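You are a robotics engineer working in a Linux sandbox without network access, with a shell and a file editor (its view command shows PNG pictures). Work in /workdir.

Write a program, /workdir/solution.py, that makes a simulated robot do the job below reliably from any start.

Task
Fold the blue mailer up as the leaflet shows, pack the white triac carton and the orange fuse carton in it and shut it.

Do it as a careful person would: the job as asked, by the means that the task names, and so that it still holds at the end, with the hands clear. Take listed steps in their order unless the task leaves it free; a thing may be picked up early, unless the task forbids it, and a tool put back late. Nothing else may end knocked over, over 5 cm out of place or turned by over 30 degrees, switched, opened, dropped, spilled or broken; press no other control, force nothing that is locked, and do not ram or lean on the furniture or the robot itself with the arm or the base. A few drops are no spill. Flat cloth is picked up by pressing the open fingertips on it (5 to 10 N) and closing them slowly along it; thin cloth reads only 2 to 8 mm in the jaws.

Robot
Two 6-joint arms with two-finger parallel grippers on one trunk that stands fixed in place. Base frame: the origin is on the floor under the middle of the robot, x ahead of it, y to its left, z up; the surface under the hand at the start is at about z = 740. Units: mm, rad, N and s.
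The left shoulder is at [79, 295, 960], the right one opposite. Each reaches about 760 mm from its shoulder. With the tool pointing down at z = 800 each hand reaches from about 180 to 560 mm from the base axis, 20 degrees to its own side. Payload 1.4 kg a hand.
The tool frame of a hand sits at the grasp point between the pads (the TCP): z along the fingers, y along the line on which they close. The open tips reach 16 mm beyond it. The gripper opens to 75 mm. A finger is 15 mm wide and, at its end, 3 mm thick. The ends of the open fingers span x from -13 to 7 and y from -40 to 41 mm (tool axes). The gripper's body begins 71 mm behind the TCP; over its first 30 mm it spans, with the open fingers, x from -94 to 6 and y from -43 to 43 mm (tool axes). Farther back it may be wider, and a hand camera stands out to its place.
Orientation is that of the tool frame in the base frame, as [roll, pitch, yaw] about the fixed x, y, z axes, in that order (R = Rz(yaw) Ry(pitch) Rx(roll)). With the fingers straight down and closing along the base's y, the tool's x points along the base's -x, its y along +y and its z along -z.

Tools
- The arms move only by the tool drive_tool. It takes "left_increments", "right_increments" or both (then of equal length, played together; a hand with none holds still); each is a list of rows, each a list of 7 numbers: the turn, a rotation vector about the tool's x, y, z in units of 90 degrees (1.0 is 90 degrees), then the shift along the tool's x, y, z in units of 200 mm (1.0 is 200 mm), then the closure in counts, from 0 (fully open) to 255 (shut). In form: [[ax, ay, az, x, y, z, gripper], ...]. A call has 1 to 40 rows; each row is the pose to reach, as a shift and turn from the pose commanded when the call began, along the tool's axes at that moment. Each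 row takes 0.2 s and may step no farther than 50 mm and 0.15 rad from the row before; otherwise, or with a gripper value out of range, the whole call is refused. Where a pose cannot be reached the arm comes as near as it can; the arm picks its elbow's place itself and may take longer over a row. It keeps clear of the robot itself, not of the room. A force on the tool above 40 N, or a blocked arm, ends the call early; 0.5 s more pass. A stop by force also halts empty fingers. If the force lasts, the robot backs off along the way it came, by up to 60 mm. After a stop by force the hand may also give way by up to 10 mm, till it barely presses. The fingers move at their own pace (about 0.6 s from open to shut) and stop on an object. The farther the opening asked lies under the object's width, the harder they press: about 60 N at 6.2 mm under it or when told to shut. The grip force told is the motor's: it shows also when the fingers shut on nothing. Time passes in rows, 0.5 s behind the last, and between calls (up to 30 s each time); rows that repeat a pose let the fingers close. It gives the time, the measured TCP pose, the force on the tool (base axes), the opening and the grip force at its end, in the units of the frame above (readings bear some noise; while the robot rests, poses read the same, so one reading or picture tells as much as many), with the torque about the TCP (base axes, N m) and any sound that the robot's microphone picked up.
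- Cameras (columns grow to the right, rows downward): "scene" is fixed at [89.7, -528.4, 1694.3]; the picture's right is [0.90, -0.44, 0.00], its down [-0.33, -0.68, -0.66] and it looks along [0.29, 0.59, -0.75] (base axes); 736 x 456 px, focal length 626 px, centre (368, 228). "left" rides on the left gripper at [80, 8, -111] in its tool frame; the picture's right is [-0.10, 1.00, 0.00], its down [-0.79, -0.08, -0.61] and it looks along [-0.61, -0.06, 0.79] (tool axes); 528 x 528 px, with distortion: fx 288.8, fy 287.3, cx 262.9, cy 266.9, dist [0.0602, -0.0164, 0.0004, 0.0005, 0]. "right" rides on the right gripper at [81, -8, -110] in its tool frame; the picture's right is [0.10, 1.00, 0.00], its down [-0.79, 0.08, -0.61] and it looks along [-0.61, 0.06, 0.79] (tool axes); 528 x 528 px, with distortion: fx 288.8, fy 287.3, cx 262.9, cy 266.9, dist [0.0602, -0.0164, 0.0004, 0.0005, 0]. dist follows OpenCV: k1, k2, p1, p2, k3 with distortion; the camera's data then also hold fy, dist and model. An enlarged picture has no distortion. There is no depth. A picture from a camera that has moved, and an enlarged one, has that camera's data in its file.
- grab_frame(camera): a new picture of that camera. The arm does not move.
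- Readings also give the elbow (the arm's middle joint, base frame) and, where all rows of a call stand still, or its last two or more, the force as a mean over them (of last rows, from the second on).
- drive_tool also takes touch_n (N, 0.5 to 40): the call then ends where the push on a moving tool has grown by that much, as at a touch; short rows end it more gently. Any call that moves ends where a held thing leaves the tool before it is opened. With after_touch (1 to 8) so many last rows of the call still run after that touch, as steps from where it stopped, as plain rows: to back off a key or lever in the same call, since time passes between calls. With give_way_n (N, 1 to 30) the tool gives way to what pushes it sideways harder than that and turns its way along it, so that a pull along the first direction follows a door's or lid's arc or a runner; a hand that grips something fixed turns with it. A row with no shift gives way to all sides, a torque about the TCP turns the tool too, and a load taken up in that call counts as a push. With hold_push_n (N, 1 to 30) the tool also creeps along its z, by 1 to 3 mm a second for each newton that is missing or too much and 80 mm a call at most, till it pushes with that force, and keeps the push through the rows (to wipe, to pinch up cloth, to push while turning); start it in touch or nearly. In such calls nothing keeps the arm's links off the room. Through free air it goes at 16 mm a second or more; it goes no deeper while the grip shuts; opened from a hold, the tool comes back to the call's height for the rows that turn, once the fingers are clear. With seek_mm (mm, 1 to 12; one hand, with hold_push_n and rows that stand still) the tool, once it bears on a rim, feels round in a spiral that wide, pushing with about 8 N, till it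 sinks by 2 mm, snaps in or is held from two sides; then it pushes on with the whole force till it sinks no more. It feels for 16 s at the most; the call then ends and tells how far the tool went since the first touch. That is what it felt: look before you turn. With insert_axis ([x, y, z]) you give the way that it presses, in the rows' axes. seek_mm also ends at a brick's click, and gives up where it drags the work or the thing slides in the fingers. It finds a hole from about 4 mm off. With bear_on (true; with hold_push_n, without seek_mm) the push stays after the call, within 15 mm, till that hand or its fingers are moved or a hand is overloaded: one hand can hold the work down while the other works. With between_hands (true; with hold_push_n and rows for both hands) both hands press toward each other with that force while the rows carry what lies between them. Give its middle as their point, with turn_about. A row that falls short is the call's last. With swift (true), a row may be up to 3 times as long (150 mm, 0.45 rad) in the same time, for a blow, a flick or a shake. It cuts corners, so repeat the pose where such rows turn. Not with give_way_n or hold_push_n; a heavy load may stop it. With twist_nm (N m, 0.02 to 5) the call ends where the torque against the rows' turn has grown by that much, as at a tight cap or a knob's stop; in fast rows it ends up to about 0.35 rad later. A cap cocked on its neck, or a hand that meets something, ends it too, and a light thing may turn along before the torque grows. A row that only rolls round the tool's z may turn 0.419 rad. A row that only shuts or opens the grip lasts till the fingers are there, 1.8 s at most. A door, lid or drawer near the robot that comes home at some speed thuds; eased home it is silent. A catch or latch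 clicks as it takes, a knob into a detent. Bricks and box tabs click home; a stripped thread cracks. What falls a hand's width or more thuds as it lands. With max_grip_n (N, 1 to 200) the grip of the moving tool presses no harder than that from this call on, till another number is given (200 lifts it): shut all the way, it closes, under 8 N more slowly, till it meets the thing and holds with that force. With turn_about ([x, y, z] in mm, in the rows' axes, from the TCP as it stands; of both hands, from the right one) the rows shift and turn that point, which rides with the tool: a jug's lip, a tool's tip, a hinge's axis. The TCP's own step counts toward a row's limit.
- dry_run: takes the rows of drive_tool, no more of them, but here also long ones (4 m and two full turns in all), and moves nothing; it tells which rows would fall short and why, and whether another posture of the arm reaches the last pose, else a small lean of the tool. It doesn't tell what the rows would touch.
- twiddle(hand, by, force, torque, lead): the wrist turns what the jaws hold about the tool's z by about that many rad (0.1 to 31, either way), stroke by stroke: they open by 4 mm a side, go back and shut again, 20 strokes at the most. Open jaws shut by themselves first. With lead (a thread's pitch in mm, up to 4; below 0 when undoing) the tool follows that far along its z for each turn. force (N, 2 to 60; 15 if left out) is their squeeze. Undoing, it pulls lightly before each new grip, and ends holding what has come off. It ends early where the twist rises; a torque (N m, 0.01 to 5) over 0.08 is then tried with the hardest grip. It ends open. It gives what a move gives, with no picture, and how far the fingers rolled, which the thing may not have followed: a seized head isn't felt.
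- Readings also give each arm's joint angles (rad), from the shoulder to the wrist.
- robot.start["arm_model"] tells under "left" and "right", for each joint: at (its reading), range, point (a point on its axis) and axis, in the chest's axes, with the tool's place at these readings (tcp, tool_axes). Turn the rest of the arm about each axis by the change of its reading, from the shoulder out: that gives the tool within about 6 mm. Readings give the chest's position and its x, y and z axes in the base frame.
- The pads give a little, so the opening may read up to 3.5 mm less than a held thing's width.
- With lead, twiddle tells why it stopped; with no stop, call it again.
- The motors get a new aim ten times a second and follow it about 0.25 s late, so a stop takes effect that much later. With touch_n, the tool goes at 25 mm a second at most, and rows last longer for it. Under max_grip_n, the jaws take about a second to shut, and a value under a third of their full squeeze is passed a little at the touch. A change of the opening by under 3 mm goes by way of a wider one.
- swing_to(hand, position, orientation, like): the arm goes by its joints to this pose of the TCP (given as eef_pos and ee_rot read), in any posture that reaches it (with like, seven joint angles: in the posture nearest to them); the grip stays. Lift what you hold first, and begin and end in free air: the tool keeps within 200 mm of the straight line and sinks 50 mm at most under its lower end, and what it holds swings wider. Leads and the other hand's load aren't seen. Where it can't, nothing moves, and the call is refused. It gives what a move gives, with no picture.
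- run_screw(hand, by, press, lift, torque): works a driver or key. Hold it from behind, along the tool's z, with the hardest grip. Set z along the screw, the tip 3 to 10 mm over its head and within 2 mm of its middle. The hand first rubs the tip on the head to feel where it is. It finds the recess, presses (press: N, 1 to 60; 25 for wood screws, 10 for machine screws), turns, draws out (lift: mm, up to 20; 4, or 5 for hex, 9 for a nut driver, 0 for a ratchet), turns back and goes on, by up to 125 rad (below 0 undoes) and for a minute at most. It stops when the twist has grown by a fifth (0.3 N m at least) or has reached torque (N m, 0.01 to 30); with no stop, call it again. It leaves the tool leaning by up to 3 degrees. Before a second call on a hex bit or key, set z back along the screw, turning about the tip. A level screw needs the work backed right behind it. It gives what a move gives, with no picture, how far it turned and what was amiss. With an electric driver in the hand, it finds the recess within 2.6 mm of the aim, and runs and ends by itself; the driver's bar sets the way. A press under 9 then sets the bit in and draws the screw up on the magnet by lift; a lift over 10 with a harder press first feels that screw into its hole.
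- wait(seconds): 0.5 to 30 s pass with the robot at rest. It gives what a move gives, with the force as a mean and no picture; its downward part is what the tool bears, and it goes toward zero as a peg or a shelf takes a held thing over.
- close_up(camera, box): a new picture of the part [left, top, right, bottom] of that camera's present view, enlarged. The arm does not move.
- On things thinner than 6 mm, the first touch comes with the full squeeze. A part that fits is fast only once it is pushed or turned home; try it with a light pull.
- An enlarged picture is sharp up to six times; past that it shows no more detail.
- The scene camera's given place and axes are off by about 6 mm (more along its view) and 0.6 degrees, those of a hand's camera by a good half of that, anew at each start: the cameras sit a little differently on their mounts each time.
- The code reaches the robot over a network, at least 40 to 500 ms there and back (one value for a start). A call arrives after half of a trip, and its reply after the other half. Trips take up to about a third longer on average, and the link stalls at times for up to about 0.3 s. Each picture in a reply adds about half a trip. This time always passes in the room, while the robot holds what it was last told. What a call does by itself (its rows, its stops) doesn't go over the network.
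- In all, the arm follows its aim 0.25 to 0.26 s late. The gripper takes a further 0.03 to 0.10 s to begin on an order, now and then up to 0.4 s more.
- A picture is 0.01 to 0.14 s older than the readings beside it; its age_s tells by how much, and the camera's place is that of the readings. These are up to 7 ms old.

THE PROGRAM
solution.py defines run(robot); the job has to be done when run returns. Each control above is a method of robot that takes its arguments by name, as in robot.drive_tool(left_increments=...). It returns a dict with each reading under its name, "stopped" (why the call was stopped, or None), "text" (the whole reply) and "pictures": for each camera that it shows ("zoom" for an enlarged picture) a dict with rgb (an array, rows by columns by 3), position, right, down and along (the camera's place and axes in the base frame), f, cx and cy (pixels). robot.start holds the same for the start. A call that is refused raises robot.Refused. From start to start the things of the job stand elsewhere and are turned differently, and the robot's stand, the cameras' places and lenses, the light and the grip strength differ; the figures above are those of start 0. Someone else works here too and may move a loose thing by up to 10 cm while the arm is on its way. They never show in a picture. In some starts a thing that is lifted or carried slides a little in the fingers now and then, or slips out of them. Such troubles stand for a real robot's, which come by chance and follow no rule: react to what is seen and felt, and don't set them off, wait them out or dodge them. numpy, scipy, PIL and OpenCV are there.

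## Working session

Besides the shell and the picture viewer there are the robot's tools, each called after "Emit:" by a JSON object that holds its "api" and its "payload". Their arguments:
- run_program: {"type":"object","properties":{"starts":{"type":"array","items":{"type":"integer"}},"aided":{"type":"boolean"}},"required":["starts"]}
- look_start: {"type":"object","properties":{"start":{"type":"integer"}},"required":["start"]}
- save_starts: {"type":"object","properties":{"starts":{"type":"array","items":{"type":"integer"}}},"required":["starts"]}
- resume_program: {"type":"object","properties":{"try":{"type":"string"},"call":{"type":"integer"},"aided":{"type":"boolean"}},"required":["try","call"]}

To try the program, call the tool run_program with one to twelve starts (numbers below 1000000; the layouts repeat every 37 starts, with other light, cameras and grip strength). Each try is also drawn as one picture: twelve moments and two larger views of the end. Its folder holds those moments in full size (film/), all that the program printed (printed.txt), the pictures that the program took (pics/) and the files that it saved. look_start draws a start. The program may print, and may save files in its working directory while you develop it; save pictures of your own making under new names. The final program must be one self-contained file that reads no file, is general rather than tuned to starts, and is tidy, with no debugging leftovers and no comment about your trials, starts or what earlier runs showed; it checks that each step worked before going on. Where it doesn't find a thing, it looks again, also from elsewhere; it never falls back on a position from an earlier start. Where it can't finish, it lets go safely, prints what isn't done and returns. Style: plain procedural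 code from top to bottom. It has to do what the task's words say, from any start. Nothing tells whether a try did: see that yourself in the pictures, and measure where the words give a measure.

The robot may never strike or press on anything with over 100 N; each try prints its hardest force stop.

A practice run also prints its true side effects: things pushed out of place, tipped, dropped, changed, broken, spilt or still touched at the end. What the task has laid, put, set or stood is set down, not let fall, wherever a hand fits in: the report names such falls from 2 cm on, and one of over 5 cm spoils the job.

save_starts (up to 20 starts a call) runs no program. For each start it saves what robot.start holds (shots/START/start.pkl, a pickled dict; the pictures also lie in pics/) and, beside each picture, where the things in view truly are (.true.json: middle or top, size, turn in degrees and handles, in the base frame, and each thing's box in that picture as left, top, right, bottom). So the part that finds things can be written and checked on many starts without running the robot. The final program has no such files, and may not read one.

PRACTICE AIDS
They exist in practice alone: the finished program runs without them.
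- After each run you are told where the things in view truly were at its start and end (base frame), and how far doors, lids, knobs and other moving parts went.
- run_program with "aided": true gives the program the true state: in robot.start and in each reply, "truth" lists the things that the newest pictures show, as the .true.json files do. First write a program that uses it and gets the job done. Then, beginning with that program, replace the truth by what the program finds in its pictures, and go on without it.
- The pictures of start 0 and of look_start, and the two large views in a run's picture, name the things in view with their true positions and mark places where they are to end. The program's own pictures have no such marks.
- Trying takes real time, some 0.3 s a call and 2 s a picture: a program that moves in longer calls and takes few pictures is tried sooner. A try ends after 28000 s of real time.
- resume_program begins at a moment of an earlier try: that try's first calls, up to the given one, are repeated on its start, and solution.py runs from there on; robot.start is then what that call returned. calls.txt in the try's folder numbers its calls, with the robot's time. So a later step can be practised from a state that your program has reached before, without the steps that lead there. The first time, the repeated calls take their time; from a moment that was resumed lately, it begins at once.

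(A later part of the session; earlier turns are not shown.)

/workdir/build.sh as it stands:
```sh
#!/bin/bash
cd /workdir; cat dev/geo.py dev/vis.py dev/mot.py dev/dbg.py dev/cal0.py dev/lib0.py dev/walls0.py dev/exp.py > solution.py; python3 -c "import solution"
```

```bash
cd /workdir; cat dev/mot.py dev/lib0.py
```

```text
# ---------------------------------------------------------------- true and read poses of the hands
# An arm's errors: shift (mm) and tilt of its foot, six joint offsets, then shift and turn of its camera.
ERROR_MEAN = np.array([0, 0, 0, 0, -0.8, 0, 0, 0, 0, 0, 0, 0, 0, 0, 0, 0, 0.0])
ERROR_SPREAD = np.array([7, 2, 2, 0.4, 0.7, 1.0, 0.6, 0.5, 2, 1.5, 2, 3, 3, 3, 0.35, 0.35, 0.35])
LINK_WEIGHTS = ((1, (20, 0, 132), 15.0), (2, (150, 0, 324), 10.0), (3, (265, 0, 290), 5.0), (5, (265, 0, 190), 9.0))
SAG = np.array([0, 0.04, 0.04, 0.28, 0.1, 0])
SLACK = np.array([0, 0.02, 0, 0.15, 0.12, 0])
WIND_UP = np.radians([0.13, 0.03, 0.01, 0.02, 0.05, 0.04])
STICTION = np.radians([0.28, 0.68, 0.52, 0.4, 0.41, 0.4])
STIFFNESS = np.array([80, 80, 80, 11, 11, 11.0])
TIP = np.array([1.5, 0, 16.0])

state = {}


def droop(hand, q):
    """How far each joint bends under the arm's weight (rad)."""
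    frames = arm_frames(hand, q)
    torque = np.zeros(6)
    for i in range(1, 5):
        p, a = at(frames[i], JOINT_POINT[i]), frames[i][:3, :3] @ JOINT_AXIS[i]
        for link, centre, weight in LINK_WEIGHTS:
            if link >= i:
                d = at(frames[link], centre) - p
                torque[i] += weight * (a[1] * d[0] - a[0] * d[1]) / 1000
    return np.radians(SAG * torque + SLACK * np.tanh(torque / 0.1))


def foot_error(hand, e):
    foot = np.array([60, 300 * SIDE[hand], 960.0])
    return frame(foot + e[:3], rx(e[3]) @ ry(e[4])) @ frame(-foot)


def bent_pose(hand, q, e):
    return foot_error(hand, e) @ forward(hand, q + np.radians(e[5:11]))


def true_mount(hand, e):
    return frame(e[11:14]) @ state["mount"][hand] @ twist(np.r_[0, 0, 0, np.radians(e[14:17])])


def bent_joints(hand):
    q = joints_for(hand, read_pose(state["reply"], hand))[0]
    return q + droop(hand, q) - WIND_UP * state["way"][hand]


def true_pose(hand):
    return bent_pose(hand, bent_joints(hand), state["error"][hand])


def motor_joints(hand, T):
    """The joint readings at which the tool truly has the pose T, and their margin to the limits."""
    e = state["error"][hand]
    q, margin = joints_for(hand, inv(foot_error(hand, e)) @ T)
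    q = q - np.radians(e[5:11]) - droop(hand, q)
    return q, min(margin, np.min(q - Q_LOW), np.min(Q_HIGH - q))


# ---------------------------------------------------------------- moving
def between(A, B, t):
    """The pose part of the way from A to B, with the fingertips on a straight line."""
    R = A[:3, :3] @ cv2.Rodrigues(t * rotvec(A[:3, :3].T @ B[:3, :3]))[0]
    return frame((1 - t) * at(A, TIP) + t * at(B, TIP) - R @ TIP, R)


def spread(start, poses, step, turn_step):
    rows = []
    for T in poses:
        n = max(np.linalg.norm(at(T, TIP) - at(start, TIP)) / step,
                np.linalg.norm(rotvec(start[:3, :3].T @ T[:3, :3])) / turn_step, 0.5)
        n = int(np.ceil(n))
        rows += [between(start, T, (k + 1) / n) for k in range(n)]
        start = T
    return rows


def counts(gap):
    return float(np.clip(255 * (1 - gap / 75), 0, 255))


def send(aims, **options):
    """Plays lists of commanded poses and openings, one list for each hand that moves."""
    rows = {hand: [(state["command"][hand], None)] for hand in aims}
    for k in range(max(len(stops) for stops in aims.values())):
        steps = {hand: (rows[hand][-1][0], *stops[min(k, len(stops) - 1)]) for hand, stops in aims.items()}
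        n = max(len(spread(A, [B], 42, 0.14)) for A, B, _ in steps.values())
        for hand, (A, B, gap) in steps.items():
            rows[hand] += [(between(A, B, (i + 1) / n), gap) for i in range(n)]
    for first in range(1, len(rows[hand]), 40):
        call = {}
        for hand in aims:
            part = rows[hand][first:first + 40]
            back = inv(state["command"][hand])
            call[hand + "_increments"] = [
                [*(rotvec((back @ T)[:3, :3]) / (np.pi / 2)).tolist(), *((back @ T)[:3, 3] / 200).tolist(), counts(gap)]
                for T, gap in part]
            state["command"][hand], state["gap"][hand] = part[-1]
        reply = state["reply"] = state["robot"].drive_tool(**call, **options)
        note(reply, aims)
        if reply["stopped"] and "left the tool" in reply["stopped"]:
            for hand in aims:
                state["command"][hand] = read_pose(reply, hand)
            done = first + int(reply["stopped"].split("row ")[1].split()[0]) - 1
            return send({hand: rows[hand][min(done + 1, len(rows[hand]) - 1):] for hand in aims}, **options)
        if reply["stopped"] or "short by" in reply["text"]:
            for hand in aims:
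                state["command"][hand] = read_pose(reply, hand)
                state["aim"][hand], state["force"][hand] = true_pose(hand), np.zeros(3)
            return False
    return True


def levers(hand, q):
    """How the fingertips move with each joint (m/rad)."""
    frames = arm_frames(hand, q)
    tip = at(frames[-1] @ TOOL_ZERO, TIP)
    return np.array([np.cross(T[:3, :3] @ a, tip - at(T, p)) for T, p, a in zip(frames, JOINT_POINT, JOINT_AXIS)]) / 1000


def within_reach(hand, T):
    """The pose, leaned about the fingertips by as little as it takes for the arm to reach it."""
    for _ in range(12):
        if motor_joints(hand, T)[1] > 0.03:
            return T
        T = max((about(at(T, TIP), axis, 2) @ T for axis in np.vstack([np.eye(3), -np.eye(3)])),
                key=lambda leaned: motor_joints(hand, leaned)[1])
    raise RuntimeError("out of reach: %s %s" % (hand, T[:3, 3]))


def move(speed=150, dwell=1, **paths):
    """Takes the hands through true poses (one or a list for each) at about `speed` mm/s. A pose may come in a tuple
    with the force (mailer frame) that the fingertips are to exert there, and after it the opening."""
    aims = {}
    for hand, stops in paths.items():
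        rows, T, force, gap = [], state["aim"][hand], state["force"][hand], state["gap"][hand]
        for stop in stops if isinstance(stops, list) else [stops]:
            goal, push, opening = (*stop, gap)[:3] if isinstance(stop, tuple) else (stop, (0, 0, 0), gap)
            goal, push = within_reach(hand, goal), state["mailer"][:3, :3] @ push
            n = max(len(spread(T, [goal], speed * 0.2, min(0.12, speed * 0.002))), int(np.linalg.norm(push - force) / 4),
                    int(abs(opening - gap) / (speed * 0.2)))
            steps = max(1, int(abs(opening - gap) / 4))
            rows += [(between(T, goal, t), force + t * (push - force), gap + round(t * steps) / steps * (opening - gap))
                     for t in np.arange(1, n + 1) / n]
            T, force, gap = goal, push, opening
        last, way, aims[hand] = motor_joints(hand, state["aim"][hand])[0], state["way"][hand], []
        for T, force, gap in rows + rows[-1:] * dwell:
            q = motor_joints(hand, T)[0]
            way = np.clip(way + (q - last) / np.radians(0.12), -1, 1)
            aims[hand].append((forward(hand, q + way * (STICTION + WIND_UP) + levers(hand, q) @ force / STIFFNESS), gap))
            last = q
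        state["aim"][hand], state["force"][hand], state["way"][hand] = T, force, way
    return send(aims)


def felt(hand):
    """The force (mailer frame) that the fingertips exert, from how far the joints lag behind their command."""
    q = joints_for(hand, read_pose(state["reply"], hand))[0]
    lag = joints_for(hand, state["command"][hand])[0] - q - state["way"][hand] * STICTION
    give = levers(hand, q) / STIFFNESS[:, None]
    return state["mailer"][:3, :3].T @ np.linalg.lstsq(give / STICTION[:, None], lag / STICTION, rcond=None)[0]


def swing(hand, T):
    """Takes a hand through free air by its joints."""
    q = motor_joints(hand, T)[0]
    goal = forward(hand, q)
    before = joints_for(hand, read_pose(state["reply"], hand))[0]
    state["reply"] = state["robot"].swing_to(
        hand=hand, position=goal[:3, 3].tolist(), orientation=Rot.from_matrix(goal[:3, :3]).as_euler("xyz").tolist(),
        like=[float(a) for a in to_robot_joints(hand, q)])
    state["command"][hand], state["aim"][hand], state["way"][hand] = goal, T, np.sign(q - before)


def grip(hand, gap, rows=4, **options):
    return send({hand: [(state["command"][hand], gap)] * rows}, **options)


def pose(tip, down, edge, point=TIP):
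    """Tool pose in the base frame from the place of a point of the tool, the way the fingers point and the way
    their straight edge faces, all in the mailer's frame."""
    z = unit(down)
    x = unit(np.asarray(edge, float) - z * np.dot(edge, z))
    R = np.array([x, np.cross(z, x), z]).T
    return state["mailer"] @ frame(np.asarray(tip, float) - R @ point, R)


def settle(hand, within=0.7, tries=3):
    """Works off what the joints' friction has left between a hand in free air and its aim."""
    goal = motor_joints(hand, state["aim"][hand])[0]
    for _ in range(tries):
        if np.linalg.norm(at(true_pose(hand), TIP) - at(state["aim"][hand], TIP)) < within:
            break
        way = state["way"][hand]
        now = joints_for(hand, read_pose(state["reply"], hand))[0]
        told = joints_for(hand, state["command"][hand])[0]
        miss = goal + way * WIND_UP - now
        off = np.abs(miss) > np.radians([0.05, 0.05, 0.05, 0.1, 0.1, 0.3])
        back = off & (np.sign(miss) != np.sign(told - now))
        told = np.where(back, now + miss + np.sign(miss) * np.minimum(STICTION, np.abs(told - now)), told + miss * off)
        state["way"][hand] = np.where(back, 0, way)
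        send({hand: [(forward(hand, told), state["gap"][hand])]})


def begin(robot):
    start = robot.start
    state.update(robot=robot, reply=start, views=[], epoch=0)
    state["mount"] = {h: inv(read_pose(start, h)) @ camera_pose(start["pictures"][h]) for h in HANDS}
    state["error"] = {h: ERROR_MEAN.copy() for h in HANDS}
    state["command"] = {h: read_pose(start, h) for h in HANDS}
    state["way"] = {h: np.zeros(6) for h in HANDS}
    state["force"] = {h: np.zeros(3) for h in HANDS}
    state["gap"] = {h: 75.0 for h in HANDS}
    state["aim"] = {h: true_pose(h) for h in HANDS}
    state["finger fit"] = {}


def picture(camera):
    return state["robot"].grab_frame(camera=camera)["pictures"][camera]


def true_camera(hand):
    return true_pose(hand) @ true_mount(hand, state["error"][hand])


def planar(v):
    return frame((v[0], v[1], TABLE), rz(v[2]))


def planar_values(T):
    return np.array([T[0, 3], T[1, 3], np.degrees(np.arctan2(T[1, 0], T[0, 0]))])


def solve_errors():
    """Fits both arms' errors and the blank's place to all the views of the blank so far."""
    views, n = state["views"], len(ERROR_MEAN)

    def misses(v):
        errors, out = {"left": v[:n], "right": v[n:2 * n]}, []
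        for hand, q, seen, weight in views:
            D = inv(bent_pose(hand, q, errors[hand]) @ true_mount(hand, errors[hand])) @ planar(v[2 * n:]) @ inv(seen)
            out.append(weight @ np.r_[D[:3, 3], rotvec(D[:3, :3])])
        for hand in HANDS:
            out.append((errors[hand] - ERROR_MEAN) / ERROR_SPREAD)
            if hand in state["finger fit"]:
                out.append((errors[hand][11:14] - state["finger fit"][hand]) / 0.25)
        return np.concatenate(out)

    fit = least_squares(misses, np.r_[state["error"]["left"], state["error"]["right"], planar_values(state["mailer"])],
                        loss="soft_l1", f_scale=2, max_nfev=12)
    motors = {h: motor_joints(h, state["aim"][h])[0] for h in HANDS}
    state["error"], state["mailer"] = {"left": fit.x[:n], "right": fit.x[n:2 * n]}, planar(fit.x[2 * n:])
    state["aim"] = {h: bent_pose(h, q + droop(h, q), state["error"][h]) for h, q in motors.items()}
    return np.linalg.norm(fit.fun[:6 * len(views)].reshape(-1, 6), axis=1)


def view_blank(hand):
    pic = picture(hand)
    seen, information, count, share = fit_blank(pic, inv(true_camera(hand)) @ state["mailer"])
    if count > 80 and share > 0.75:
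        spread_of_view = np.linalg.inv(information) * 0.3 ** 2 + np.diag([0.35] * 3 + [0.0015] * 3) ** 2
        state["views"].append((hand, bent_joints(hand), seen, np.linalg.cholesky(np.linalg.inv(spread_of_view)).T))
    return pic
UP=np.array([0,0,1.])
def tool(tip,lean=(0,0),edge=0,point=TIP):
    """lean: degrees toward +x and +y; edge: way the camera side faces, 0 = front, 90 = right"""
    return pose(tip,(-np.tan(np.radians(lean[0])),-np.tan(np.radians(lean[1])),-1),(sd(edge),-cd(edge),0),point)
def slanted(tip,u,e,yaw,roll,tilt,point):
    u=np.array(u,float);e=np.array(e,float);z=np.array([0,0,-1.])
    x=e*cd(yaw)-u*sd(yaw)
    x,z=x*cd(roll)+z*sd(roll),z*cd(roll)-x*sd(roll)
    R=turn(np.cross([0,0,-1],u),tilt)
    return pose(tip,R@z,R@x,point)
def above(T,h): return frame((0,0,h))@T
def back_off(T,d): return T@frame((0,0,-d))
def hold(h,p,lean,edge,force=15,via=70):
    state['gap'][h]=0
    T=tool((*p,CARD+1),lean,edge)
    move(**{h:[above(T,via),above(T,12)]})
    move(speed=40,**{h:[(T,(0,0,-2)),(T,(0,0,-force))]})
def release(h,height=70):
    T=state['aim'][h]
    move(**{h:[above(T,2),above(T,height)]})
def scoop(h,p,u,e,N=3.5,gap=60,tilt=35):
    p,u=np.array([*p,0.]),np.array(u,float)
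    state['gap'][h]=gap
    P=np.array([-4,-np.sign(np.dot(np.cross([0,0,-1],e),u))*gap/2,16])
    def L(a,z,roll,tilt,n=0,fz=0,yaw=6): return (slanted(p+a*u+z*UP,u,e,yaw,roll,tilt,P),n*u+fz*UP)
    move(**{h:[L(-20,60,27,15),L(-12,8,-3,10)]})
    move(speed=20,**{h:[L(-10,0,-3,10,0,-1.5),L(-3,0,-3,10,1.5,-1.5),L(1,0,-3,10,N,-1.5)]});show('edge',h,pt=P)
    move(speed=40,**{h:[L(1,11,-3,10,N)]});show('up',h,pt=P)
    move(speed=60,**{h:[L(1,12,27,16,N),L(2,13,27,tilt,N,0,0)]});show('tilt',h,pt=P)
    move(speed=40,**{h:[L(14,16,27,tilt,1,0,0)]});show('on',h,pt=P)
    return P
def crease(a,k):
    return k*np.interp(a,[0,24,32,55,180],[0,0.42,0.42,0.12,0.09])
def finger_points():
    lines = ([(7, 0, 16), (7, 0, -63)], [(7, 1.8, 16), (7, 7, -13), (7, 23.3, -52), (7, 23.3, -63)],
             [(-4, 0, 16), (-43, 2, -25), (-72, 2, -45)], [(-4, 1.8, 16), (-12, 7, -13), (-30, 23, -52)])
    return np.vstack([np.vstack([along_edges(line, 2.5, False)[0], line]) for line in lines])
FINGER = finger_points()
def fingers(gap):
    one = FINGER + (0, gap / 2, 0)
    return np.vstack([one, one * (1, -1, 1)])
def sunk(T, F, panels, gap=0):
    """How far the fingers reach through the underside of the panels that lie in the plane of frame F."""
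    P = at(inv(state["mailer"] @ F) @ T, fingers(gap))
    inside = np.zeros(len(P), bool)
    for name in panels:
        outline = np.array(PANELS[name][3], np.float32)
        inside |= [cv2.pointPolygonTest(outline, (x, y), False) >= 0 for x, y in P[:, :2].tolist()]
    state['contact']=fingers(gap)[inside][P[inside, 2].argmax()]
    return P[inside, 2].max()
def against(panels, angles, spot, lean, edge, force=0, clear=0, gap=0, point=TIP):
    """The pose in which the fingers, with their tips at a spot of the flat blank, bear on the panels' underside."""
    F = panel_frames(angles)[panels[0]]
    T = tool(at(F, (*spot, 0)), lean, edge, point)
    T = frame(-(state["mailer"] @ F)[:3, 2] * (sunk(T, F, panels, gap) + clear)) @ T
    return expect((T, force * F[:3, 2]),**angles)
def pushed_to(hand, panels, angles, guess, gap=0):
    """The fold angle at which the first of the panels bears on the fingers."""
    T, a = true_pose(hand), guess
    for _ in range(4):
        here, on = (sunk(T, panel_frames({**angles, panels[0]: b})[panels[0]], panels, gap) for b in (a, a + 1))
        a += np.clip(here / (here - on), -15, 15)
    return a
```

```bash
cd /workdir; cat dev/walls0.py dev/exp.py dev/dbg.py dev/cal0.py
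```

```text
def local(hand): return inv(state['mailer'])@true_pose(hand)
def shifted(T,v): return frame(state['mailer'][:3,:3]@v)@T
def REAL(): return 'robot' in state
def front(PEAK=147):
    hold('left',(-45,90),(-30,0),-75,25);show('hold','left')
    u,e,X=(0,1,0),(1,0,0),62
    touching('right','front','right front ear')
    P=scoop('right',(X,-117.6),u,e)
    def frame_of(floor,front): return about((0,56.5,1.45),(1,0,0),-floor)@panel_frames({'front':front})['front']
    def lift(a):
        tilt=np.interp(a,[35,55],[35,28]);d=np.interp(a,[42,56],[17,28])
        tip=at(frame_of(a,4),(X,-117.6,0))+d*np.array([0,sd(tilt),-cd(tilt)])
        return expect((slanted(tip,u,e,0,np.interp(a,[36,56],[27,48]),tilt,P),np.array([0,sd(a),cd(a)])*crease(a,1.22)/0.174+(0,0.5,0)),tilt=a,back=a,front=4)
    move(speed=70,right=[lift(a) for a in (12,18,24,30,36,42,48,56)]);show('56','right',pt=P)
    def B(floor,front,push=None):
        T=slanted(at(frame_of(floor,front),(X,-89.6,1.45)),u,e,0,48,90-floor-front,TIP)
        return expect((T,-UP*(crease(front,1.22)/0.113/cd(floor)+0.5 if push is None else push)),tilt=floor,back=max(floor,23),front=front)
    state['gap']['right']=0
    move(speed=40,dwell=4,right=B(62,8,0));show('pinch','right')
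    move(speed=70,right=[B(70-a,a) for a in (14,22,30,38,46)]);show('f46','right')
    release('left',30);move(left=tool((-75,50,70),(-35,5),-85))
    move(speed=70,right=[B(70-a,a) for a in (54,62,70)]+[B(0,80,2)]);show('f84','right');resync()
    hold("left",(-66,30),(-40,6),-85,25,via=30);show('hold2','left')
    move(speed=70,right=[B(0,a,0.5) for a in (100,115,130)]+[B(0,PEAK,3)]);show('f145','right');peek()
    a=PEAK
    if REAL():
      for k in range(2):
        y=local('right')[:3,1];got=np.degrees(np.arctan2(abs(y[1]),-abs(y[2])));print('got',got)
        a+=PEAK-got
        move(speed=40,dwell=5,right=B(0,a,5+2*k));show('over','right');peek()
      state['robot'].wait(seconds=25)
    move(speed=70,right=[B(0,a,0.5) for a in (130,115,100,90)])
    grip('right',40);now(front=87);T=back_off(state['aim']['right'],50);move(right=[T,above(T,40)]);resync();peek()
    T=tool((-66,30,CARD+1),(-40,-20),-84);move(speed=80,left=[(state['aim']['left'],(0,0,-12)),(T,(0,0,-12)),(T,(0,0,-25))]);show('off','left');save('front')
def back(PEAK=158):
    touching('right','right wing','lid')
    def W(a,depth=28,gap=40,force=0,drop=0,lid=3):
        F=panel_frames({'back':a,'lid':lid})['lid'];n,rad=F[:3,2],F[:3,1]
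        out=np.interp(a,[25,70],[28,0]);phi=np.interp(a,[25,70],[8,32])
        z=(np.array([-1,0,0])*cd(phi)-rad*sd(phi))*cd(out)-n*sd(out)
        return expect((pose(at(F,(134.2,184,-drop)),z,np.cross(n,z),np.array([-8,-gap/2,16-depth])),force*n),back=a)
    state['gap']['right']=50
    T=W(25,gap=50,drop=8,lid=0)[0]
    move(right=[tool((190,60,110),(45,-10),10),shifted(T,(45,0,12))]);show('pre','right')
    move(speed=80,right=T);show('under','right')
    move(speed=70,right=[W(a,gap=50,force=1.3,lid=7) for a in (30,38,46,55,64,72)]);show('b75','right')
    state['gap']['right']=0
    T=W(72,gap=3,lid=8,force=1.3)
    move(speed=40,dwell=4,right=T);show('pinch','right');peek()
    G=inv(state['mailer']@panel_frames({'back':72,'lid':8})['right wing'])@T[0]
    def R(b,dz=0,lid=None,force=None):
        ang={'back':b,'lid':np.interp(b,[75,90,120,140,158],[8,8,4,-2,-15]) if lid is None else lid,'right wing':np.interp(b,[105,140],[0,-13])}
        return expect((above(state['mailer']@panel_frames(ang)['right wing']@G,dz),-UP*(np.interp(b,[75,110,140,158],[2.5,3,4.5,9]) if force is None else force)),**ang)
    move(speed=70,right=R(72));H=state['aim']['left'];move(left=[above(H,3),back_off(above(H,10),90),tool((-200,-30,120),(-30,-10),-60)]);show('free','right')
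    move(speed=90,right=[R(b) for b in (84,92,100,110,120,130,140,150,PEAK)]);show('b146','right');peek()
    move(speed=40,dwell=8,right=R(PEAK,-28));show('over','right');peek()
    if REAL(): state['robot'].wait(seconds=25)
    move(speed=90,right=[R(b,lid=0,force=2) for b in (138,130,120,110,100,94)]+[R(91,lid=0,force=0)])
    grip('right',40);T=back_off(state['aim']['right'],60);move(right=T);resync();peek();save('walls');show('off','right')
def OTHER(h): return 'left' if h=='right' else 'right'
def hold_floor(h,X=62,force=25):
    s=-SIDE[h];state['gap'][h]=0
    T=tool((s*X,22,CARD+1),(s*40,-18),s*84)
    move(**{h:[shifted(T,(s*90,-28,90)),shifted(T,(s*35,-14,45)),back_off(T,12)]})
    move(speed=40,**{h:[(T,(0,0,-2)),(T,(0,0,-force))]});show('hold',h)
def let_go(h):
    s=-SIDE[h];T=state['aim'][h]
    move(**{h:[above(T,2),shifted(T,(s*35,-14,45)),shifted(T,(s*100,-28,90))]})
def ears(h,W={'front':88,'back':88}):
    s=-SIDE[h];state['gap'][h]=0
    for end,t in (('back',1),('front',-1)):
        name=h+' '+end+' ear';touching(h,name)
        def E(e,clear=0,force=0,r=130):
            lean=(s*np.interp(e,[100,142],[38,44]),-np.interp(e,[100,142],[22,36] if t>0 else [21,19]))
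            return against([name],{**W,name:e},(s*r,t*(56.5+22)),lean,-s*np.interp(e,[100,142],[62,65] if t>0 else [62,52]),force,clear)
        T=E(-18,10)[0]
        move(**{h:[shifted(T,(s*50,0,25)),T]});show('pre',h)
        move(speed=80,**{h:[E(e,0,f) for e,f in ((-5,1),(15,2.5),(30,3),(50,2),(70,1.5),(90,1.5),(110,1.5),(125,1.5),(138,1.5),(148,1.5))]});show('e140',h)
        move(speed=60,dwell=15,**{h:E(148,0,1.5)});peek()
        move(speed=120,**{h:[E(e) for e in (125,110,95,80)]+[E(80,12)]})
        touching(h);T=state['aim'][h];move(**{h:shifted(T,(s*35,0,45))});show('off',h)
    now(**{h+' front ear':85,h+' back ear':85})
def upright(h):
    s=-SIDE[h];touching(h,'front')
    def F(a,clear=0,force=0): return against(['front'],{'front':a},(s*70,-103),(s*38,-22),-s*62,force,clear)
    T=F(76,8)[0]
    move(**{h:[shifted(T,(s*20,0,40)),T]});move(speed=60,dwell=3,**{h:F(97,0,0.7)});show('front',h);peek()
    move(**{h:[F(86,12),shifted(T,(s*70,0,40))]});touching(h,h+' wing')
    def B(a,clear=0,force=0): return against([h+' wing'],{'back':a},(s*118,180),(s*50,8),0,force,clear)
    T=B(76,10)[0];now(back=87)
    move(**{h:[tool((s*180,20,120),(s*50,0),0),shifted(T,(s*50,0,10)),T]});move(speed=70,dwell=3,**{h:B(96,0,0.3)});show('back',h);peek()
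    move(**{h:[B(85,10),shifted(T,(s*60,0,10)),tool((s*200,0,110),(s*30,-10),0)]});touching(h);show('off',h);resync();peek()
def side(h):
    s=-SIDE[h];u=np.array([-s,0,0.]);e=(0,-1,0);inner=h+' inner';touching(h,inner,h+' outer',h+' top')
    P=scoop(h,(s*220.2,0),u,e);peek()
    sign=np.sign(P[1])
    def S(o,t,i,tilt,force,gap,d=17):
        ang={h+' outer':o,h+' top':t,inner:i};F=panel_frames(ang)[inner];phi=max(o+t+i,90-tilt)
        tip=at(F,(s*220.2,0,0))+d*np.array([-s*cd(phi),0,-sd(phi)])
        return expect((slanted(tip,u,e,0,30,tilt,np.array([1.5,sign*gap/2,16])),force*F[:3,2],gap),**ang)
    move(speed=70,**{h:[S(o,t,t,tilt,f,g) for o,t,tilt,f,g in ((12,5,35,1.5,60),(22,9,35,2.5,60),(32,9,35,2.5,50),(45,5,32,1.2,40),(60,4,22,1,30),(75,4,12,1,30),(88,4,8,1.5,30))]});show('o90',h);snap('o90',(s*60,0,50),130)
    def L(x,z,gap,tilt,force):
        return (slanted((s*x,0,z),u,e,0,33,tilt,np.array([1.5,-sign*gap/2,16])),np.array([s*force[0],0,force[1]]),gap)
    move(**{h:[L(100,105,24,15,(0,0)),L(125,92,24,25,(0,0)),L(150,72,24,35,(0,0))]});now(**{h+' outer':45,h+' top':0,inner:0});T=back_off(state['aim'][h],45)
    move(**{h:[T,shifted(T,(s*50,0,0)),L(200,72,30,35,(0,0))]});show('around',h);peek()
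    def K(o,t,i,tilt,force,gap,d=14):
        ang={h+' outer':o,h+' top':t,inner:i};F=panel_frames(ang)[inner]
        p=at(F,(s*(220.2-d),0,-1.8));f=force*F[:3,2]
        return expect(L(s*p[0],p[2],gap,tilt,(s*f[0],f[2])),**ang)
    move(speed=90,**{h:[K(o,t,t,tilt,f,g) for o,t,tilt,f,g in ((45,2,45,0.5,30),(60,4,40,1,40),(75,4,32,1,55),(88,4,25,1.5,66))]});show('again',h);peek()
    move(speed=50,**{h:[K(90,t,i,15,f,66) for t,i,f in ((12,10,3),(24,18,5.5))]});show('t24',h);peek()
    move(speed=50,**{h:[K(90,t,i,tilt,f,66) for t,i,tilt,f in ((36,18,10,5),(50,10,5,3),(64,8,0,2.5),(80,8,-4,2.5))]});show('t80',h);snap('t80',(s*60,0,50),130)
    for x,z,gap,tilt,f in ((43,52,62,-3,(1,-4)),(46,40,54,0,(0,-3)),(58,25,40,0,(0,-1.5)),(70,16,28,0,(0,-1)),(80,14,16,0,(0,-1))):
        now(**{h+' outer':90,h+' top':90,inner:np.degrees(np.arctan2(62-z,86-x))})
        move(speed=40,**{h:L(x,z,gap,tilt,f)});show('sq%d'%x,h);peek()
    now(**{inner:90})
    move(speed=40,dwell=4,**{h:L(90,14,0,0,(0,0))});show('sq',h);snap('squeezed',(s*60,0,50),130)
    save('squeezed');grip(h,30);T=state['aim'][h];move(**{h:[back_off(T,75),shifted(back_off(T,75),(s*80,0,30))]});show('off',h);resync();snap('done',(s*60,0,50),130)
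def press_top(h,force=14):
    s=-SIDE[h];state['gap'][h]=0;touching(h,h+' top',h+' inner',h+' outer')
    T=tool((s*88.5,0,64),(s*8,-22),s*85)
    move(**{h:[above(T,40),above(T,10)]})
    for f in (5,10,force+6):
        move(speed=40,**{h:(T,(0,0,-f))});show('top %d'%f,h);peek(h)
    move(**{h:above(T,30)});show('top',h);peek(h)
def clamp(h,force=12):
    s=-SIDE[h];state['gap'][h]=30;touching(h,h+' top',h+' inner',h+' outer',h+' front ear',h+' back ear')
    T=slanted((s*90,3,16),(-s,0,0),(0,-1,0),0,33,0,TIP)
    move(**{h:[back_off(T,75)]});move(speed=90,**{h:T});grip(h,0);move(speed=40,**{h:(T,(0,0,-force))});show('clamp',h)
def run(robot):
    load(robot,'033_start15/state_side.pkl')
    let_go('left');move(left=tool((-200,-20,120),(-30,-10),0));press_top('right');snap('top',(60,0,40),110);clamp('right');save('clamp')
    ears('left',{'front':87,'back':86});upright('left');side('left');press_top('left');snap('top',(0,0,40),160);save('box')
import pickle, time, os
from PIL import Image
np.set_printoptions(precision=1,suppress=True,linewidth=180)
LOG=[];OFF=[0]
def note(reply,aims):
    for h in aims: LOG.append((h,reply['time_s'],joints_for(h,state['command'][h])[0],joints_for(h,read_pose(reply,h))[0],reply[h+'_ft_force'],reply[h+'_moment'],reply[h+'_joint angles']))
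    pickle.dump(LOG,open('log.pkl','wb'))
    t=reply['text']
    ex=[l for l in t.split('\n') if not l.startswith(('time_s','left_','right_','chest','left joints','right joints'))]
    if ex or reply['stopped']: print('   NOTE',reply['stopped'],ex)
def truth(n,r=None):
    return next((t for t in (r or state['reply']).get('truth',[]) if t['name']==n),None)
TRU={}
def angles(r):
    return ' '.join('%s=%.1f'%(t['name'][12:].replace('left ','L').replace('right ','R').replace(' wall',''),t['now']) for t in r.get('truth',[]) if 'now' in t and 'mailer' in t['name'] and abs(t['now'])>3.2)
def show(tag,*hands,pt=TIP):
    s='%s #%d '%(tag,state['robot']._n-1+OFF[0]) if hasattr(state['robot'],'_n') else tag
    for h in hands:
        Mi=inv(state['mailer']);T=true_pose(h);tip=at(Mi@T,pt);aim=at(Mi@state['aim'][h],pt)
        s+=' %s tip %s off %s F %s gap %.1f'%(h[0],tip,tip-aim,felt(h),state['reply'][h+'_finger_gap'])
    print(s,angles(state['reply']))
NS=[0]
def snap(tag,P=(0,0,30),half=170):
    p=state['scene']
    c=at(inv(camera_pose(p))@state['mailer'],P); uv=project(p,c); w=half*p['f']/c[2]
    r=state['robot'].close_up(camera='scene',box=[int(uv[0]-w*1.6),int(uv[1]-w),int(uv[0]+w*1.6),int(uv[1]+w)])
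    NS[0]+=1
    im=np.clip(r['pictures']['zoom']['rgb']*state.get('gain',1.4),0,255).astype(np.uint8)
    Image.fromarray(im).save('s%02d_%s.png'%(NS[0],tag.replace(' ','_')))
    t=truth('blue mailer',r)
    print('  snap',tag,angles(r),t and (t['centre'],t['yaw'],t['tilt']))
    return r
def hsnap(h,tag):
    r=state['robot'].grab_frame(camera=h);NS[0]+=1
    Image.fromarray(r['pictures'][h]['rgb']).save('s%02d_%s.png'%(NS[0],tag.replace(' ','_')));print('  hsnap',tag,angles(r))
    return r
def save(tag):
    state['call']=state['robot']._n-1+OFF[0];pickle.dump({k:v for k,v in state.items() if k!='robot'},open('state_%s.pkl'%tag,'wb'));print('SAVED',tag,'call',state['robot']._n-1+OFF[0])
def load(robot,path):
    state.update(pickle.load(open('/workdir/runs/'+path,'rb')));state['robot']=robot;OFF[0]=state.get('call',0);state.setdefault('force',{h:np.zeros(3) for h in HANDS})
def resync():
    r=state['robot'].grab_frame(camera='scene');t=truth('blue mailer',r)
    state['mailer']=state['truth shift']@planar([*t['centre'][:2],t['yaw']]);print('  mailer',t['centre'],t['yaw'],t['tilt'])
def sd(a): return np.sin(np.radians(a))
def cd(a): return np.cos(np.radians(a))
def expect(T,**a): return T
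def now(**a): pass
def touching(h,*p): pass
def peek(h='scene'):
    r=state['robot'].grab_frame(camera=h);t=truth('blue mailer',r);print('      ',angles(r),t and (t['centre'],t['yaw'],t['tilt']))
def rest_pose(hand):
    return frame((230,430*SIDE[hand],930),DOWN)
def path_margin(hand,A,B):
    return min(motor_joints(hand,between(A,B,t))[1] for t in np.linspace(0.1,1,10))
def calibrate():
    rng=np.random.default_rng(1)
    for h in HANDS:
        n=0;pics=[]
        while n<9:
            M=state['mailer']
            p=at(M,[rng.uniform(-200,200),rng.uniform(-120,120),rng.uniform(70,150)])
            tilt=rng.normal(0,25,2)
            T=frame(p,rx(tilt[0])@ry(tilt[1])@rz(rng.uniform(-110,110))@DOWN)
            if np.hypot(*tilt)>50: continue
            C=T@state['mount'][h]
            look=at(C,unit([0,-.35,1]))-C[:3,3]
            if look[2]>-0.4: continue
            hit=at(inv(M),C[:3,3]+look*(740-C[2,3])/look[2])
            if abs(hit[0])>130 or abs(hit[1]-30)>110 or p[0]<230 or at(T,(-44,0,-166))[0]<260: continue
            if path_margin(h,state['aim'][h],T)<0.08: continue
            move(**{h:T}); pics.append(view_blank(h)); n+=1
            if n in (1,3): solve_errors()
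        sh,q=fit_mount(pics[0],state['mount'][h],np.percentile([p['rgb'].max(-1) for p in pics],80,axis=0))
        state['finger fit'][h]=sh
        print(h,sh,q,solve_errors())
        move(**{h:frame((0,0,60))@state['aim'][h]})
        swing(h,rest_pose(h))
    print(state['error'],planar_values(state['mailer']))
```

```bash
cd /workdir; cat dev/vis.py dev/check.py dev/dry.py; cat /tmp/d3.py; cat last.sh; ./build.sh
```

```text
# ---------------------------------------------------------------- seeing the flat blank and the fingers
def sample(image, uv):
    return cv2.remap(image, uv[..., 0].astype(np.float32), uv[..., 1].astype(np.float32), cv2.INTER_LINEAR,
                     borderMode=cv2.BORDER_CONSTANT, borderValue=(np.nan,) * 4)


def along_edges(corners, step, closed=True):
    """Evenly spread points on a polyline, with the direction of the line at each."""
    corners = np.array(corners, float)
    points, ways = [], []
    for a, b in list(zip(corners, np.roll(corners, -1, 0)))[:None if closed else -1]:
        n = int(np.linalg.norm(b - a) / step + 0.3)
        points += [a + (b - a) * (k + 0.5) / n for k in range(n)]
        ways += [unit(b - a)] * n if n else []
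    return np.array(points), np.array(ways)


def blank_raster(scale):
    """The flat blank as a mask, and the function that gives the mask's pixels for points of the blank."""
    def pixels(P):
        return np.round((np.array(P)[..., :2] + (250, 170)) * scale).astype(np.int32)

    mask = np.zeros((int(500 * scale),) * 2, np.uint8)
    for panel in PANELS.values():
        cv2.fillPoly(mask, [pixels(panel[3])], 1)
    for slot in SLOTS:
        cv2.fillPoly(mask, [pixels(slot)], 0)
    return mask, pixels


def blank_outline():
    """Points on the top of the flat blank's free edges, with their outward normals."""
    mask, pixels = blank_raster(4)
    points, normals = [], []
    for outline in [panel[3] for panel in PANELS.values()] + SLOTS:
        for p, way in zip(*along_edges(outline, 4.5)):
            for n in (np.array([way[1], -way[0]]), np.array([-way[1], way[0]])):
                u, v = pixels([p + n * d for d in (-1.2, 1.2, 2.5, 3.6)]).T
                if mask[v[0], u[0]] and not mask[v[1:], u[1:]].any():
                    points.append([*p, CARD])
                    normals.append([*n, 0])
    return np.array(points), np.array(normals)


BLANK_POINTS, BLANK_NORMALS = blank_outline()


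def edge_lines(pic, seen, points, ways, outward):
    """Pixels of edge points and the picture's normals there, on the side that `outward` points to."""
    uv = project(pic, at(seen, points))
    t = project(pic, at(seen, points + 0.5 * ways)) - uv
    n = unit(np.stack([t[:, 1], -t[:, 0]], -1) + 1e-9)
    out = project(pic, at(seen, points + 0.5 * outward)) - uv
    return uv, n * np.where(np.sum(n * out, -1) < 0, -1, 1)[:, None]


def best_offsets(score, offsets):
    """Place and height of each row's peak."""
    score = np.nan_to_num(score)
    rows, i = np.arange(len(score)), np.clip(score.argmax(1), 1, score.shape[1] - 2)
    a, b, c = score[rows, i - 1], score[rows, i], score[rows, i + 1]
    return offsets[i] + (offsets[1] - offsets[0]) * np.clip(0.5 * (a - c) / np.minimum(a - 2 * b + c, -1e-6), -1, 1), b


def fit_blank(pic, seen, reaches=(40, 30, 20, 12, 8, 5, 4, 3)):
    """Refines the flat blank's pose in the camera's frame. Gives it with its information matrix,
    the number of edge points that fit and their share of those found."""
    rgb = cv2.GaussianBlur(pic["rgb"].astype(np.float32), (0, 0), 0.6)
    for reach in reaches:
        uv, n = edge_lines(pic, seen, BLANK_POINTS, np.cross([0, 0, 1], BLANK_NORMALS), BLANK_NORMALS)
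        s = np.arange(-reach - 3, reach + 3.1, 0.5)
        c = sample(rgb, uv[:, None] + n[:, None] * s[:, None])
        excess, light = c[..., 2] - c[..., 0], c.max(-1)
        blue = excess / (c[..., 2] + c[..., 0] + 20)
        score = ((excess[:, 5:-7] - excess[:, 7:-5]) * (blue[:, :-12] > 0.12) * (blue[:, 12:] < 0.1)
                 * (light[:, 12:] > 0.6 * light[:, :-12]) * np.exp(-(s[6:-6] / reach) ** 2 / 2))
        offset, height = best_offsets(score, s[6:-6])
        ok = (height > 5) & (at(seen, BLANK_POINTS)[:, 2] > 20)
        if ok.sum() < 30:
            return seen, np.zeros((6, 6)), 0, 0.0
        goal = (uv + n * offset[:, None])[ok]

        def miss(v):
            return np.sum((project(pic, at(twist(v) @ seen, BLANK_POINTS[ok])) - goal) * n[ok], -1)

        fit = least_squares(lambda v: np.r_[miss(v), v[:3] * reach / 300], np.zeros(6), loss="cauchy",
                            f_scale=max(0.5, reach / 8), x_scale=[1, 1, 1, 0.005, 0.005, 0.005])
        seen = twist(fit.x) @ seen
    good = np.abs(fit.fun[:-3]) < 1
    return seen, fit.jac.T @ fit.jac, int(good.sum()), float(good.mean())


def fit_mount(pic, mount, image):
    """The hand camera's true place in the tool frame, from the outline of the open fingers in `image`."""
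    points, ways, outward = [], [], []
    for s in (-1, 1):
        for line, out in (([(7, 23.3, -52), (7, 7.0, -13), (7, 1.8, 16)], (0, 1, 0)),
                          ([(7, 1.8, 15.8), (7, 0.8, 15.8)], (0, 0, 1)),
                          ([(7, 0.8, 16), (-4, 0, 16), (-20, 0.4, -1), (-43, 2.2, -25)], (0, -1, 0))):
            p, way = along_edges((np.array(line) + (0, 37.5, 0)) * (1, s, 1), 0.6 if out[2] else 2.5, False)
            points, ways, outward = points + [p], ways + [way], outward + [np.tile(np.array(out) * (1, s, 1), (len(p), 1))]
    points, ways, outward = np.vstack(points), np.vstack(ways), np.vstack(outward)
    image = cv2.GaussianBlur(np.minimum(image, np.percentile(image[150:260], 30)).astype(np.float32), (0, 0), 0.7)
    shift = np.zeros(3)
    for reach in (20, 14, 8, 4, 3):
        uv, n = edge_lines(pic, inv(frame(shift) @ mount), points, ways, outward)
        s = np.arange(-reach - 1, reach + 1.1, 0.5)
        c = sample(image, uv[:, None] + n[:, None] * s[:, None])
        offset, height = best_offsets(c[:, 4:] - c[:, :-4], s[2:-2])
        ok = height > 0.4 * np.median(height)
        goal = (uv + n * offset[:, None])[ok]
        fit = least_squares(
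            lambda v: np.sum((project(pic, at(inv(frame(v) @ mount), points[ok])) - goal) * n[ok], -1),
            shift, loss="cauchy", f_scale=max(0.5, reach / 8))
        shift = fit.x
    return shift, float(np.mean(np.abs(fit.fun) < 1))
import os;os.environ['OMP_NUM_THREADS']=os.environ['OPENBLAS_NUM_THREADS']='1'
# offline reach / clearance checker (development only)
exec(open('/workdir/dev/geo.py').read())
from scipy.spatial.distance import cdist
np.set_printoptions(precision=0,suppress=True,linewidth=170)
TIP=np.array([1.5,0,16.])
def seg(a,b,r=0,step=7):
    a,b=np.array(a,float),np.array(b,float);n=max(2,int(np.linalg.norm(b-a)/step)+1)
    return [(*(a+(b-a)*t),r) for t in np.linspace(0,1,n)]
def poly(P,r=0): return [p for a,b in zip(P,P[1:]) for p in seg(a,b,r)]
_G={}
def gripper(gap):
    if gap in _G: return _G[gap]
    f=[]
    for s in (-1,1):
        g=gap/2
        for line in ([(7,0,16),(7,0,-63)],[(7,1.8,16),(7,7,-13),(7,23.3,-52),(7,23.3,-63)],
                     [(-4,0,16),(-43,2,-25),(-72,2,-45),(-94,2,-51),(-94,2,-63)],[(-4,1.8,16),(-12,7,-13),(-30,23,-52),(-94,12,-58)],[(-43,6,-25),(-30,23,-52)]):
            f+=poly([(x,s*(g+y),z) for x,y,z in line])
    b=[]
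    for z in (-63,-87): b+=poly([(6,-43,z),(6,43,z),(-95,43,z),(-95,-43,z),(6,-43,z)])
    b+=seg((-44,0,-100),(-44,0,-166),29,15)
    c=seg((-16,0,-120),(70,0,-120),9,12)+[(86,0,-120,24)]
    _G[gap]=(np.array(f),np.array(b),np.array(c));return _G[gap]
def body(hand,T,gap):
    q,m=joints_for(hand,T);fr=arm_frames(hand,q)
    parts={}
    for n,p in zip(('finger','rails','cam'),gripper(gap)): parts[n]=np.c_[at(T,p[:,:3]),p[:,3]]
    parts['wrist']=np.array(seg(at(fr[3],(235,0,250)),at(fr[3],(310,0,250)),31,15)+seg(at(fr[3],(300,0,250)),at(fr[3],(265,0,324)),30,15)+seg(at(fr[2],(265,0,324)),at(fr[2],(20,0,324)),33,25))
    G=at(T,(-44,0,-70));S=[at(fr[1],(20,0,0)),at(fr[2],(20,0,264)),at(fr[3],(265,0,324)),at(fr[4],(265,0,250)),G]
    global CAPS;CAPS=np.array([p for a,b in zip(S,S[1:]) for p in seg(a,b,76,20)]+seg(G,T[:3,3],48,15))
    return parts,q,m
def poly_dist(P,outline):
    O=np.array(outline,float);A,B=O,np.roll(O,-1,0);d=B-A
    t=np.clip(((P[:,None,:2]-A)*d).sum(-1)/np.maximum((d*d).sum(-1),1e-9),0,1)
    e=np.linalg.norm(P[:,None,:2]-A-t[...,None]*d,axis=-1).min(1)
    y=P[:,None,1];cross=((A[:,1]>y)!=(B[:,1]>y))&(P[:,None,0]<A[:,0]+(y-A[:,1])*d[:,0]/np.where(d[:,1]==0,1e-9,d[:,1]))
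    e[cross.sum(1)%2==1]=0
    return np.hypot(e,np.maximum(np.abs(P[:,2]-CARD/2)-CARD/2,0))
def short(n): return n.replace('left ','L').replace('right ','R').replace(' ','')
_F={}
BOX={n:(np.min(p[3],0),np.max(p[3],0)) for n,p in PANELS.items()}
def frames_for(angles):
    key=tuple(sorted(angles.items()))
    if key not in _F:
        W=about((0,56.5,1.45),(1,0,0),-angles.get('tilt',0));_F[key]={k:inv(W@v) for k,v in panel_frames(angles).items()}
    return _F[key]
_C={}
def against_panels(pn,Q,r,tipish,fr,touch,out):
    for n,Fi in fr.items():
        if n not in touch and abs(Fi[2,2]-1)<1e-6 and abs(Fi[2,3])<1e-6: continue
        L=at(Fi,Q);lo,hi=BOX[n]
        rough=np.sqrt((np.maximum(np.maximum(lo-L[:,:2],L[:,:2]-hi),0)**2).sum(1)+np.maximum(np.abs(L[:,2]-CARD/2)-CARD/2,0)**2)-r
        if n in touch and pn=='finger': rough=np.where(tipish,99,rough)
        m=rough<min(45,rough.min()+15)
        if not m.any(): continue
        out[pn+'-'+short(n)]=(poly_dist(L[m],PANELS[n][3])-r[m]).min()+(6 if n in touch and pn=='finger' else 0)
def clear(M,hand,Tm,gap,angles,touch=(),near=22):
    T=M@Tm;parts,q,m=body(hand,T,gap);out={'joint':m*100};caps=CAPS
    fr=frames_for(angles);Mi=inv(M);key=(np.round(Tm,3).tobytes(),gap,id(fr),tuple(touch));known=key in _C
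    if len(_C)>5000: _C.clear();known=False
    own=_C.setdefault(key,{})
    for pn,P in parts.items():
        Q=at(Mi,P[:,:3]);r=P[:,3]
        tipish=(gripper(gap)[0][:,2]>16-near) if pn=='finger' else np.zeros(len(P),bool)
        if pn=='wrist': against_panels(pn,Q,r,tipish,fr,touch,out)
        elif not known: against_panels(pn,Q,r,tipish,fr,touch,own)
        out[pn+'-table']=np.where(tipish,99,Q[:,2]-r-3).min()
        dx=P[:,0]-165;dz=P[:,2]-858
        out[pn+'-guard']=(np.where((dx>0)&(dz>0),np.hypot(dx,dz),np.maximum(dx,dz))-r*0.7).min()
    parts['caps']=caps;out.update(own)
    return out,parts,q
def apart(pa,pb):
    def d(A,B): return (cdist(A[:,:3],B[:,:3])-A[:,None,3]-B[None,:,3]).min()
    A=np.vstack([v for k,v in pa.items() if k!='caps'])[::2];B=np.vstack([v for k,v in pb.items() if k!='caps'])[::2]
    return min(d(A,B)-10,d(pa['caps'],pb['caps']))
def tool(hand,tip,out,front,spin,point=TIP):
    s=-SIDE[hand]
    z=-unit((s*np.tan(np.radians(out)),-np.tan(np.radians(front)),1))
    e=np.array([s*np.sin(np.radians(spin)),-np.cos(np.radians(spin)),0]);x=unit(e-z*(e@z))
    R=np.array([x,np.cross(z,x),z]).T
    return frame(np.asarray(tip,float)-R@point,R)
PLACES=[frame((cx,cy,740),rz(yaw)) for cx,cy,yaw in ((370,70,-90),(392,70,-90),(370,135,-90),(392,135,-90))]
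def worst(hands,angles,places=PLACES):
    """hands: list of (hand,Tm,gap,touch)"""
    W={}
    for M in places:
        ps=[]
        for hand,Tm,gap,touch in hands:
            o,p,q=clear(M,hand,Tm,gap,angles,touch);ps.append(p)
            for k,v in o.items(): W[hand[0]+':'+k]=min(W.get(hand[0]+':'+k,999),v)
        if len(ps)==2: W['arms']=min(W.get('arms',999),apart(*ps))
    return sorted(W.items(),key=lambda kv:kv[1])
def report(tag,hands,angles,n=3):
    print('%-14s'%tag,'  '.join('%s %.0f'%kv for kv in worst(hands,angles)[:n]))
def on(panel,x,y,angles,off=0):
    return at(panel_frames(angles)[panel],(x,y,-off))
def search(make,angles,x0,spread=(12,12,25),n=120,cap=18,pull=0.03,seed=0):
    rng=np.random.default_rng(seed);x0=np.array(x0,float)
    def f(x):
        v=np.array([k[1] for k in worst(make(x),angles)]);return -np.log(np.exp(-np.minimum(v,cap+15)/3).sum()+np.exp(-cap/3))*3-pull*np.linalg.norm(x-x0)
    x,b=x0,f(x0)
    for i in range(n):
        y=x+rng.normal(0,1,len(x))*spread*(1-i/n*0.85);v=f(y)
        if v>b: x,b=y,v
    return np.round(x)
import os;os.environ['OMP_NUM_THREADS']=os.environ['OPENBLAS_NUM_THREADS']='1'
# offline: plays stage functions with perfect arms, reports joint margin, arm distance, guard and panel clearances per tag
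import sys
C={};exec(open('/workdir/dev/check.py').read(),C)
exec(open('/workdir/solution.py').read())
np.set_printoptions(precision=0,suppress=True,linewidth=170)
REC={};ORDER=[];CUR={};ANG={};TOUCH={'left':(),'right':()}
def check_now(moving):
    ps=[]
    for h in HANDS:
        o,p,q=C['clear'](state['mailer'],h,inv(state['mailer'])@state['aim'][h],state['gap'][h],ANG,TOUCH[h]);ps.append(p)
        j=np.r_[q-Q_LOW,Q_HIGH-q]
        if j.min()*100<=o['joint']+1e-6: o['q%d'%(j.argmin()%6)]=o.pop('joint')
        for k,v in o.items(): CUR[h[0]+':'+k]=min(CUR.get(h[0]+':'+k,999),v)
    CUR['arms']=min(CUR.get('arms',999),C['apart'](*ps))
def move(speed=150,dwell=1,**paths):
    rows={}
    for h,stops in paths.items():
        stops=stops if isinstance(stops,list) else [stops];T=state['aim'][h];rows[h]=[];g=state['gap'][h]
        for s in stops:
            G=s[0] if isinstance(s,tuple) else s
            r=spread(T,[G],speed*0.2,min(0.12,speed*0.002));T=G
            g1=s[2] if isinstance(s,tuple) and len(s)>2 else g
            rows[h]+=[(x,EXP.get(id(G)) if x is r[-1] else None,round(g+(g1-g)*(i+1)/len(r))) for i,x in enumerate(r)];g=g1
    n=max(len(r) for r in rows.values())
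    for k in range(n):
        ex=None;arc=False
        for h,r in rows.items():
            state['aim'][h],e,state['gap'][h]=r[min(k,len(r)-1)];ex=ex or e;arc=arc or any(x[1] for x in r)
        if ex: ANG.update(ex)
        if ex or (not arc and (k%max(1,int(100/speed))==0 or k==n-1)): check_now(rows)
    return True
EXP={};KEEP=[]
def expect(T,**a):
    G=T[0] if isinstance(T,tuple) else T
    KEEP.append(G);EXP[id(G)]={k.replace('_',' '):v for k,v in a.items()};return T
def now(**a): ANG.update({k.replace('_',' '):v for k,v in a.items()})
def touching(h,*p): TOUCH[h]=p
def swing(h,T): state['aim'][h]=T;check_now([h])
def grip(h,gap,rows=4,**o): state['gap'][h]=max(gap,0);check_now([h]);return True
def show(tag,*a,**k):
    if tag not in REC: REC[tag]={};ORDER.append(tag)
    for k,v in CUR.items(): REC[tag][k]=min(REC[tag].get(k,999),v)
    CUR.clear()
def snap(*a,**k): pass
hsnap=save=resync=peek=snap
def dry(fn,places=None,angles={},n=4):
    REC.clear();ORDER.clear()
    for M in places or C['PLACES']:
        ANG.clear();ANG.update(angles);TOUCH.update(left=(),right=())
        state.update(mailer=M,aim={h:rest_pose(h) for h in HANDS},gap={h:75 for h in HANDS},force={h:np.zeros(3) for h in HANDS})
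        fn();show('end')
    for t in ORDER: print('%-12s'%t,'  '.join('%s %.0f'%kv for kv in sorted(REC[t].items(),key=lambda kv:kv[1])[:n]))
exec(open('/workdir/dev/dry.py').read())
_show=show
def show(tag,*a,**k): _show(sys._getframe(1).f_code.co_name[:4]+' '+tag+' '+(a[0][0] if a else ''))
def f():
    state['aim']={h:tool((-SIDE[h]*190,-20,130),(-SIDE[h]*30,-20),0) for h in HANDS}
    press_top('right');clamp('right');ears('left');upright('left');side('left');press_top('left')
dry(f,angles={'front':88,'back':88,'right outer':90,'right top':90,'right inner':90,'right front ear':90,'right back ear':90})#!/bin/bash
# montage of the newest run's snaps
cd /workdir; d=${3:-$(ls -dt runs/*/ | head -1)}; date +%H:%M; echo $d; python3 mont.py /tmp/m1.png ${1:-4} ${2:-0.6} $d/s[0-9]*.png
```

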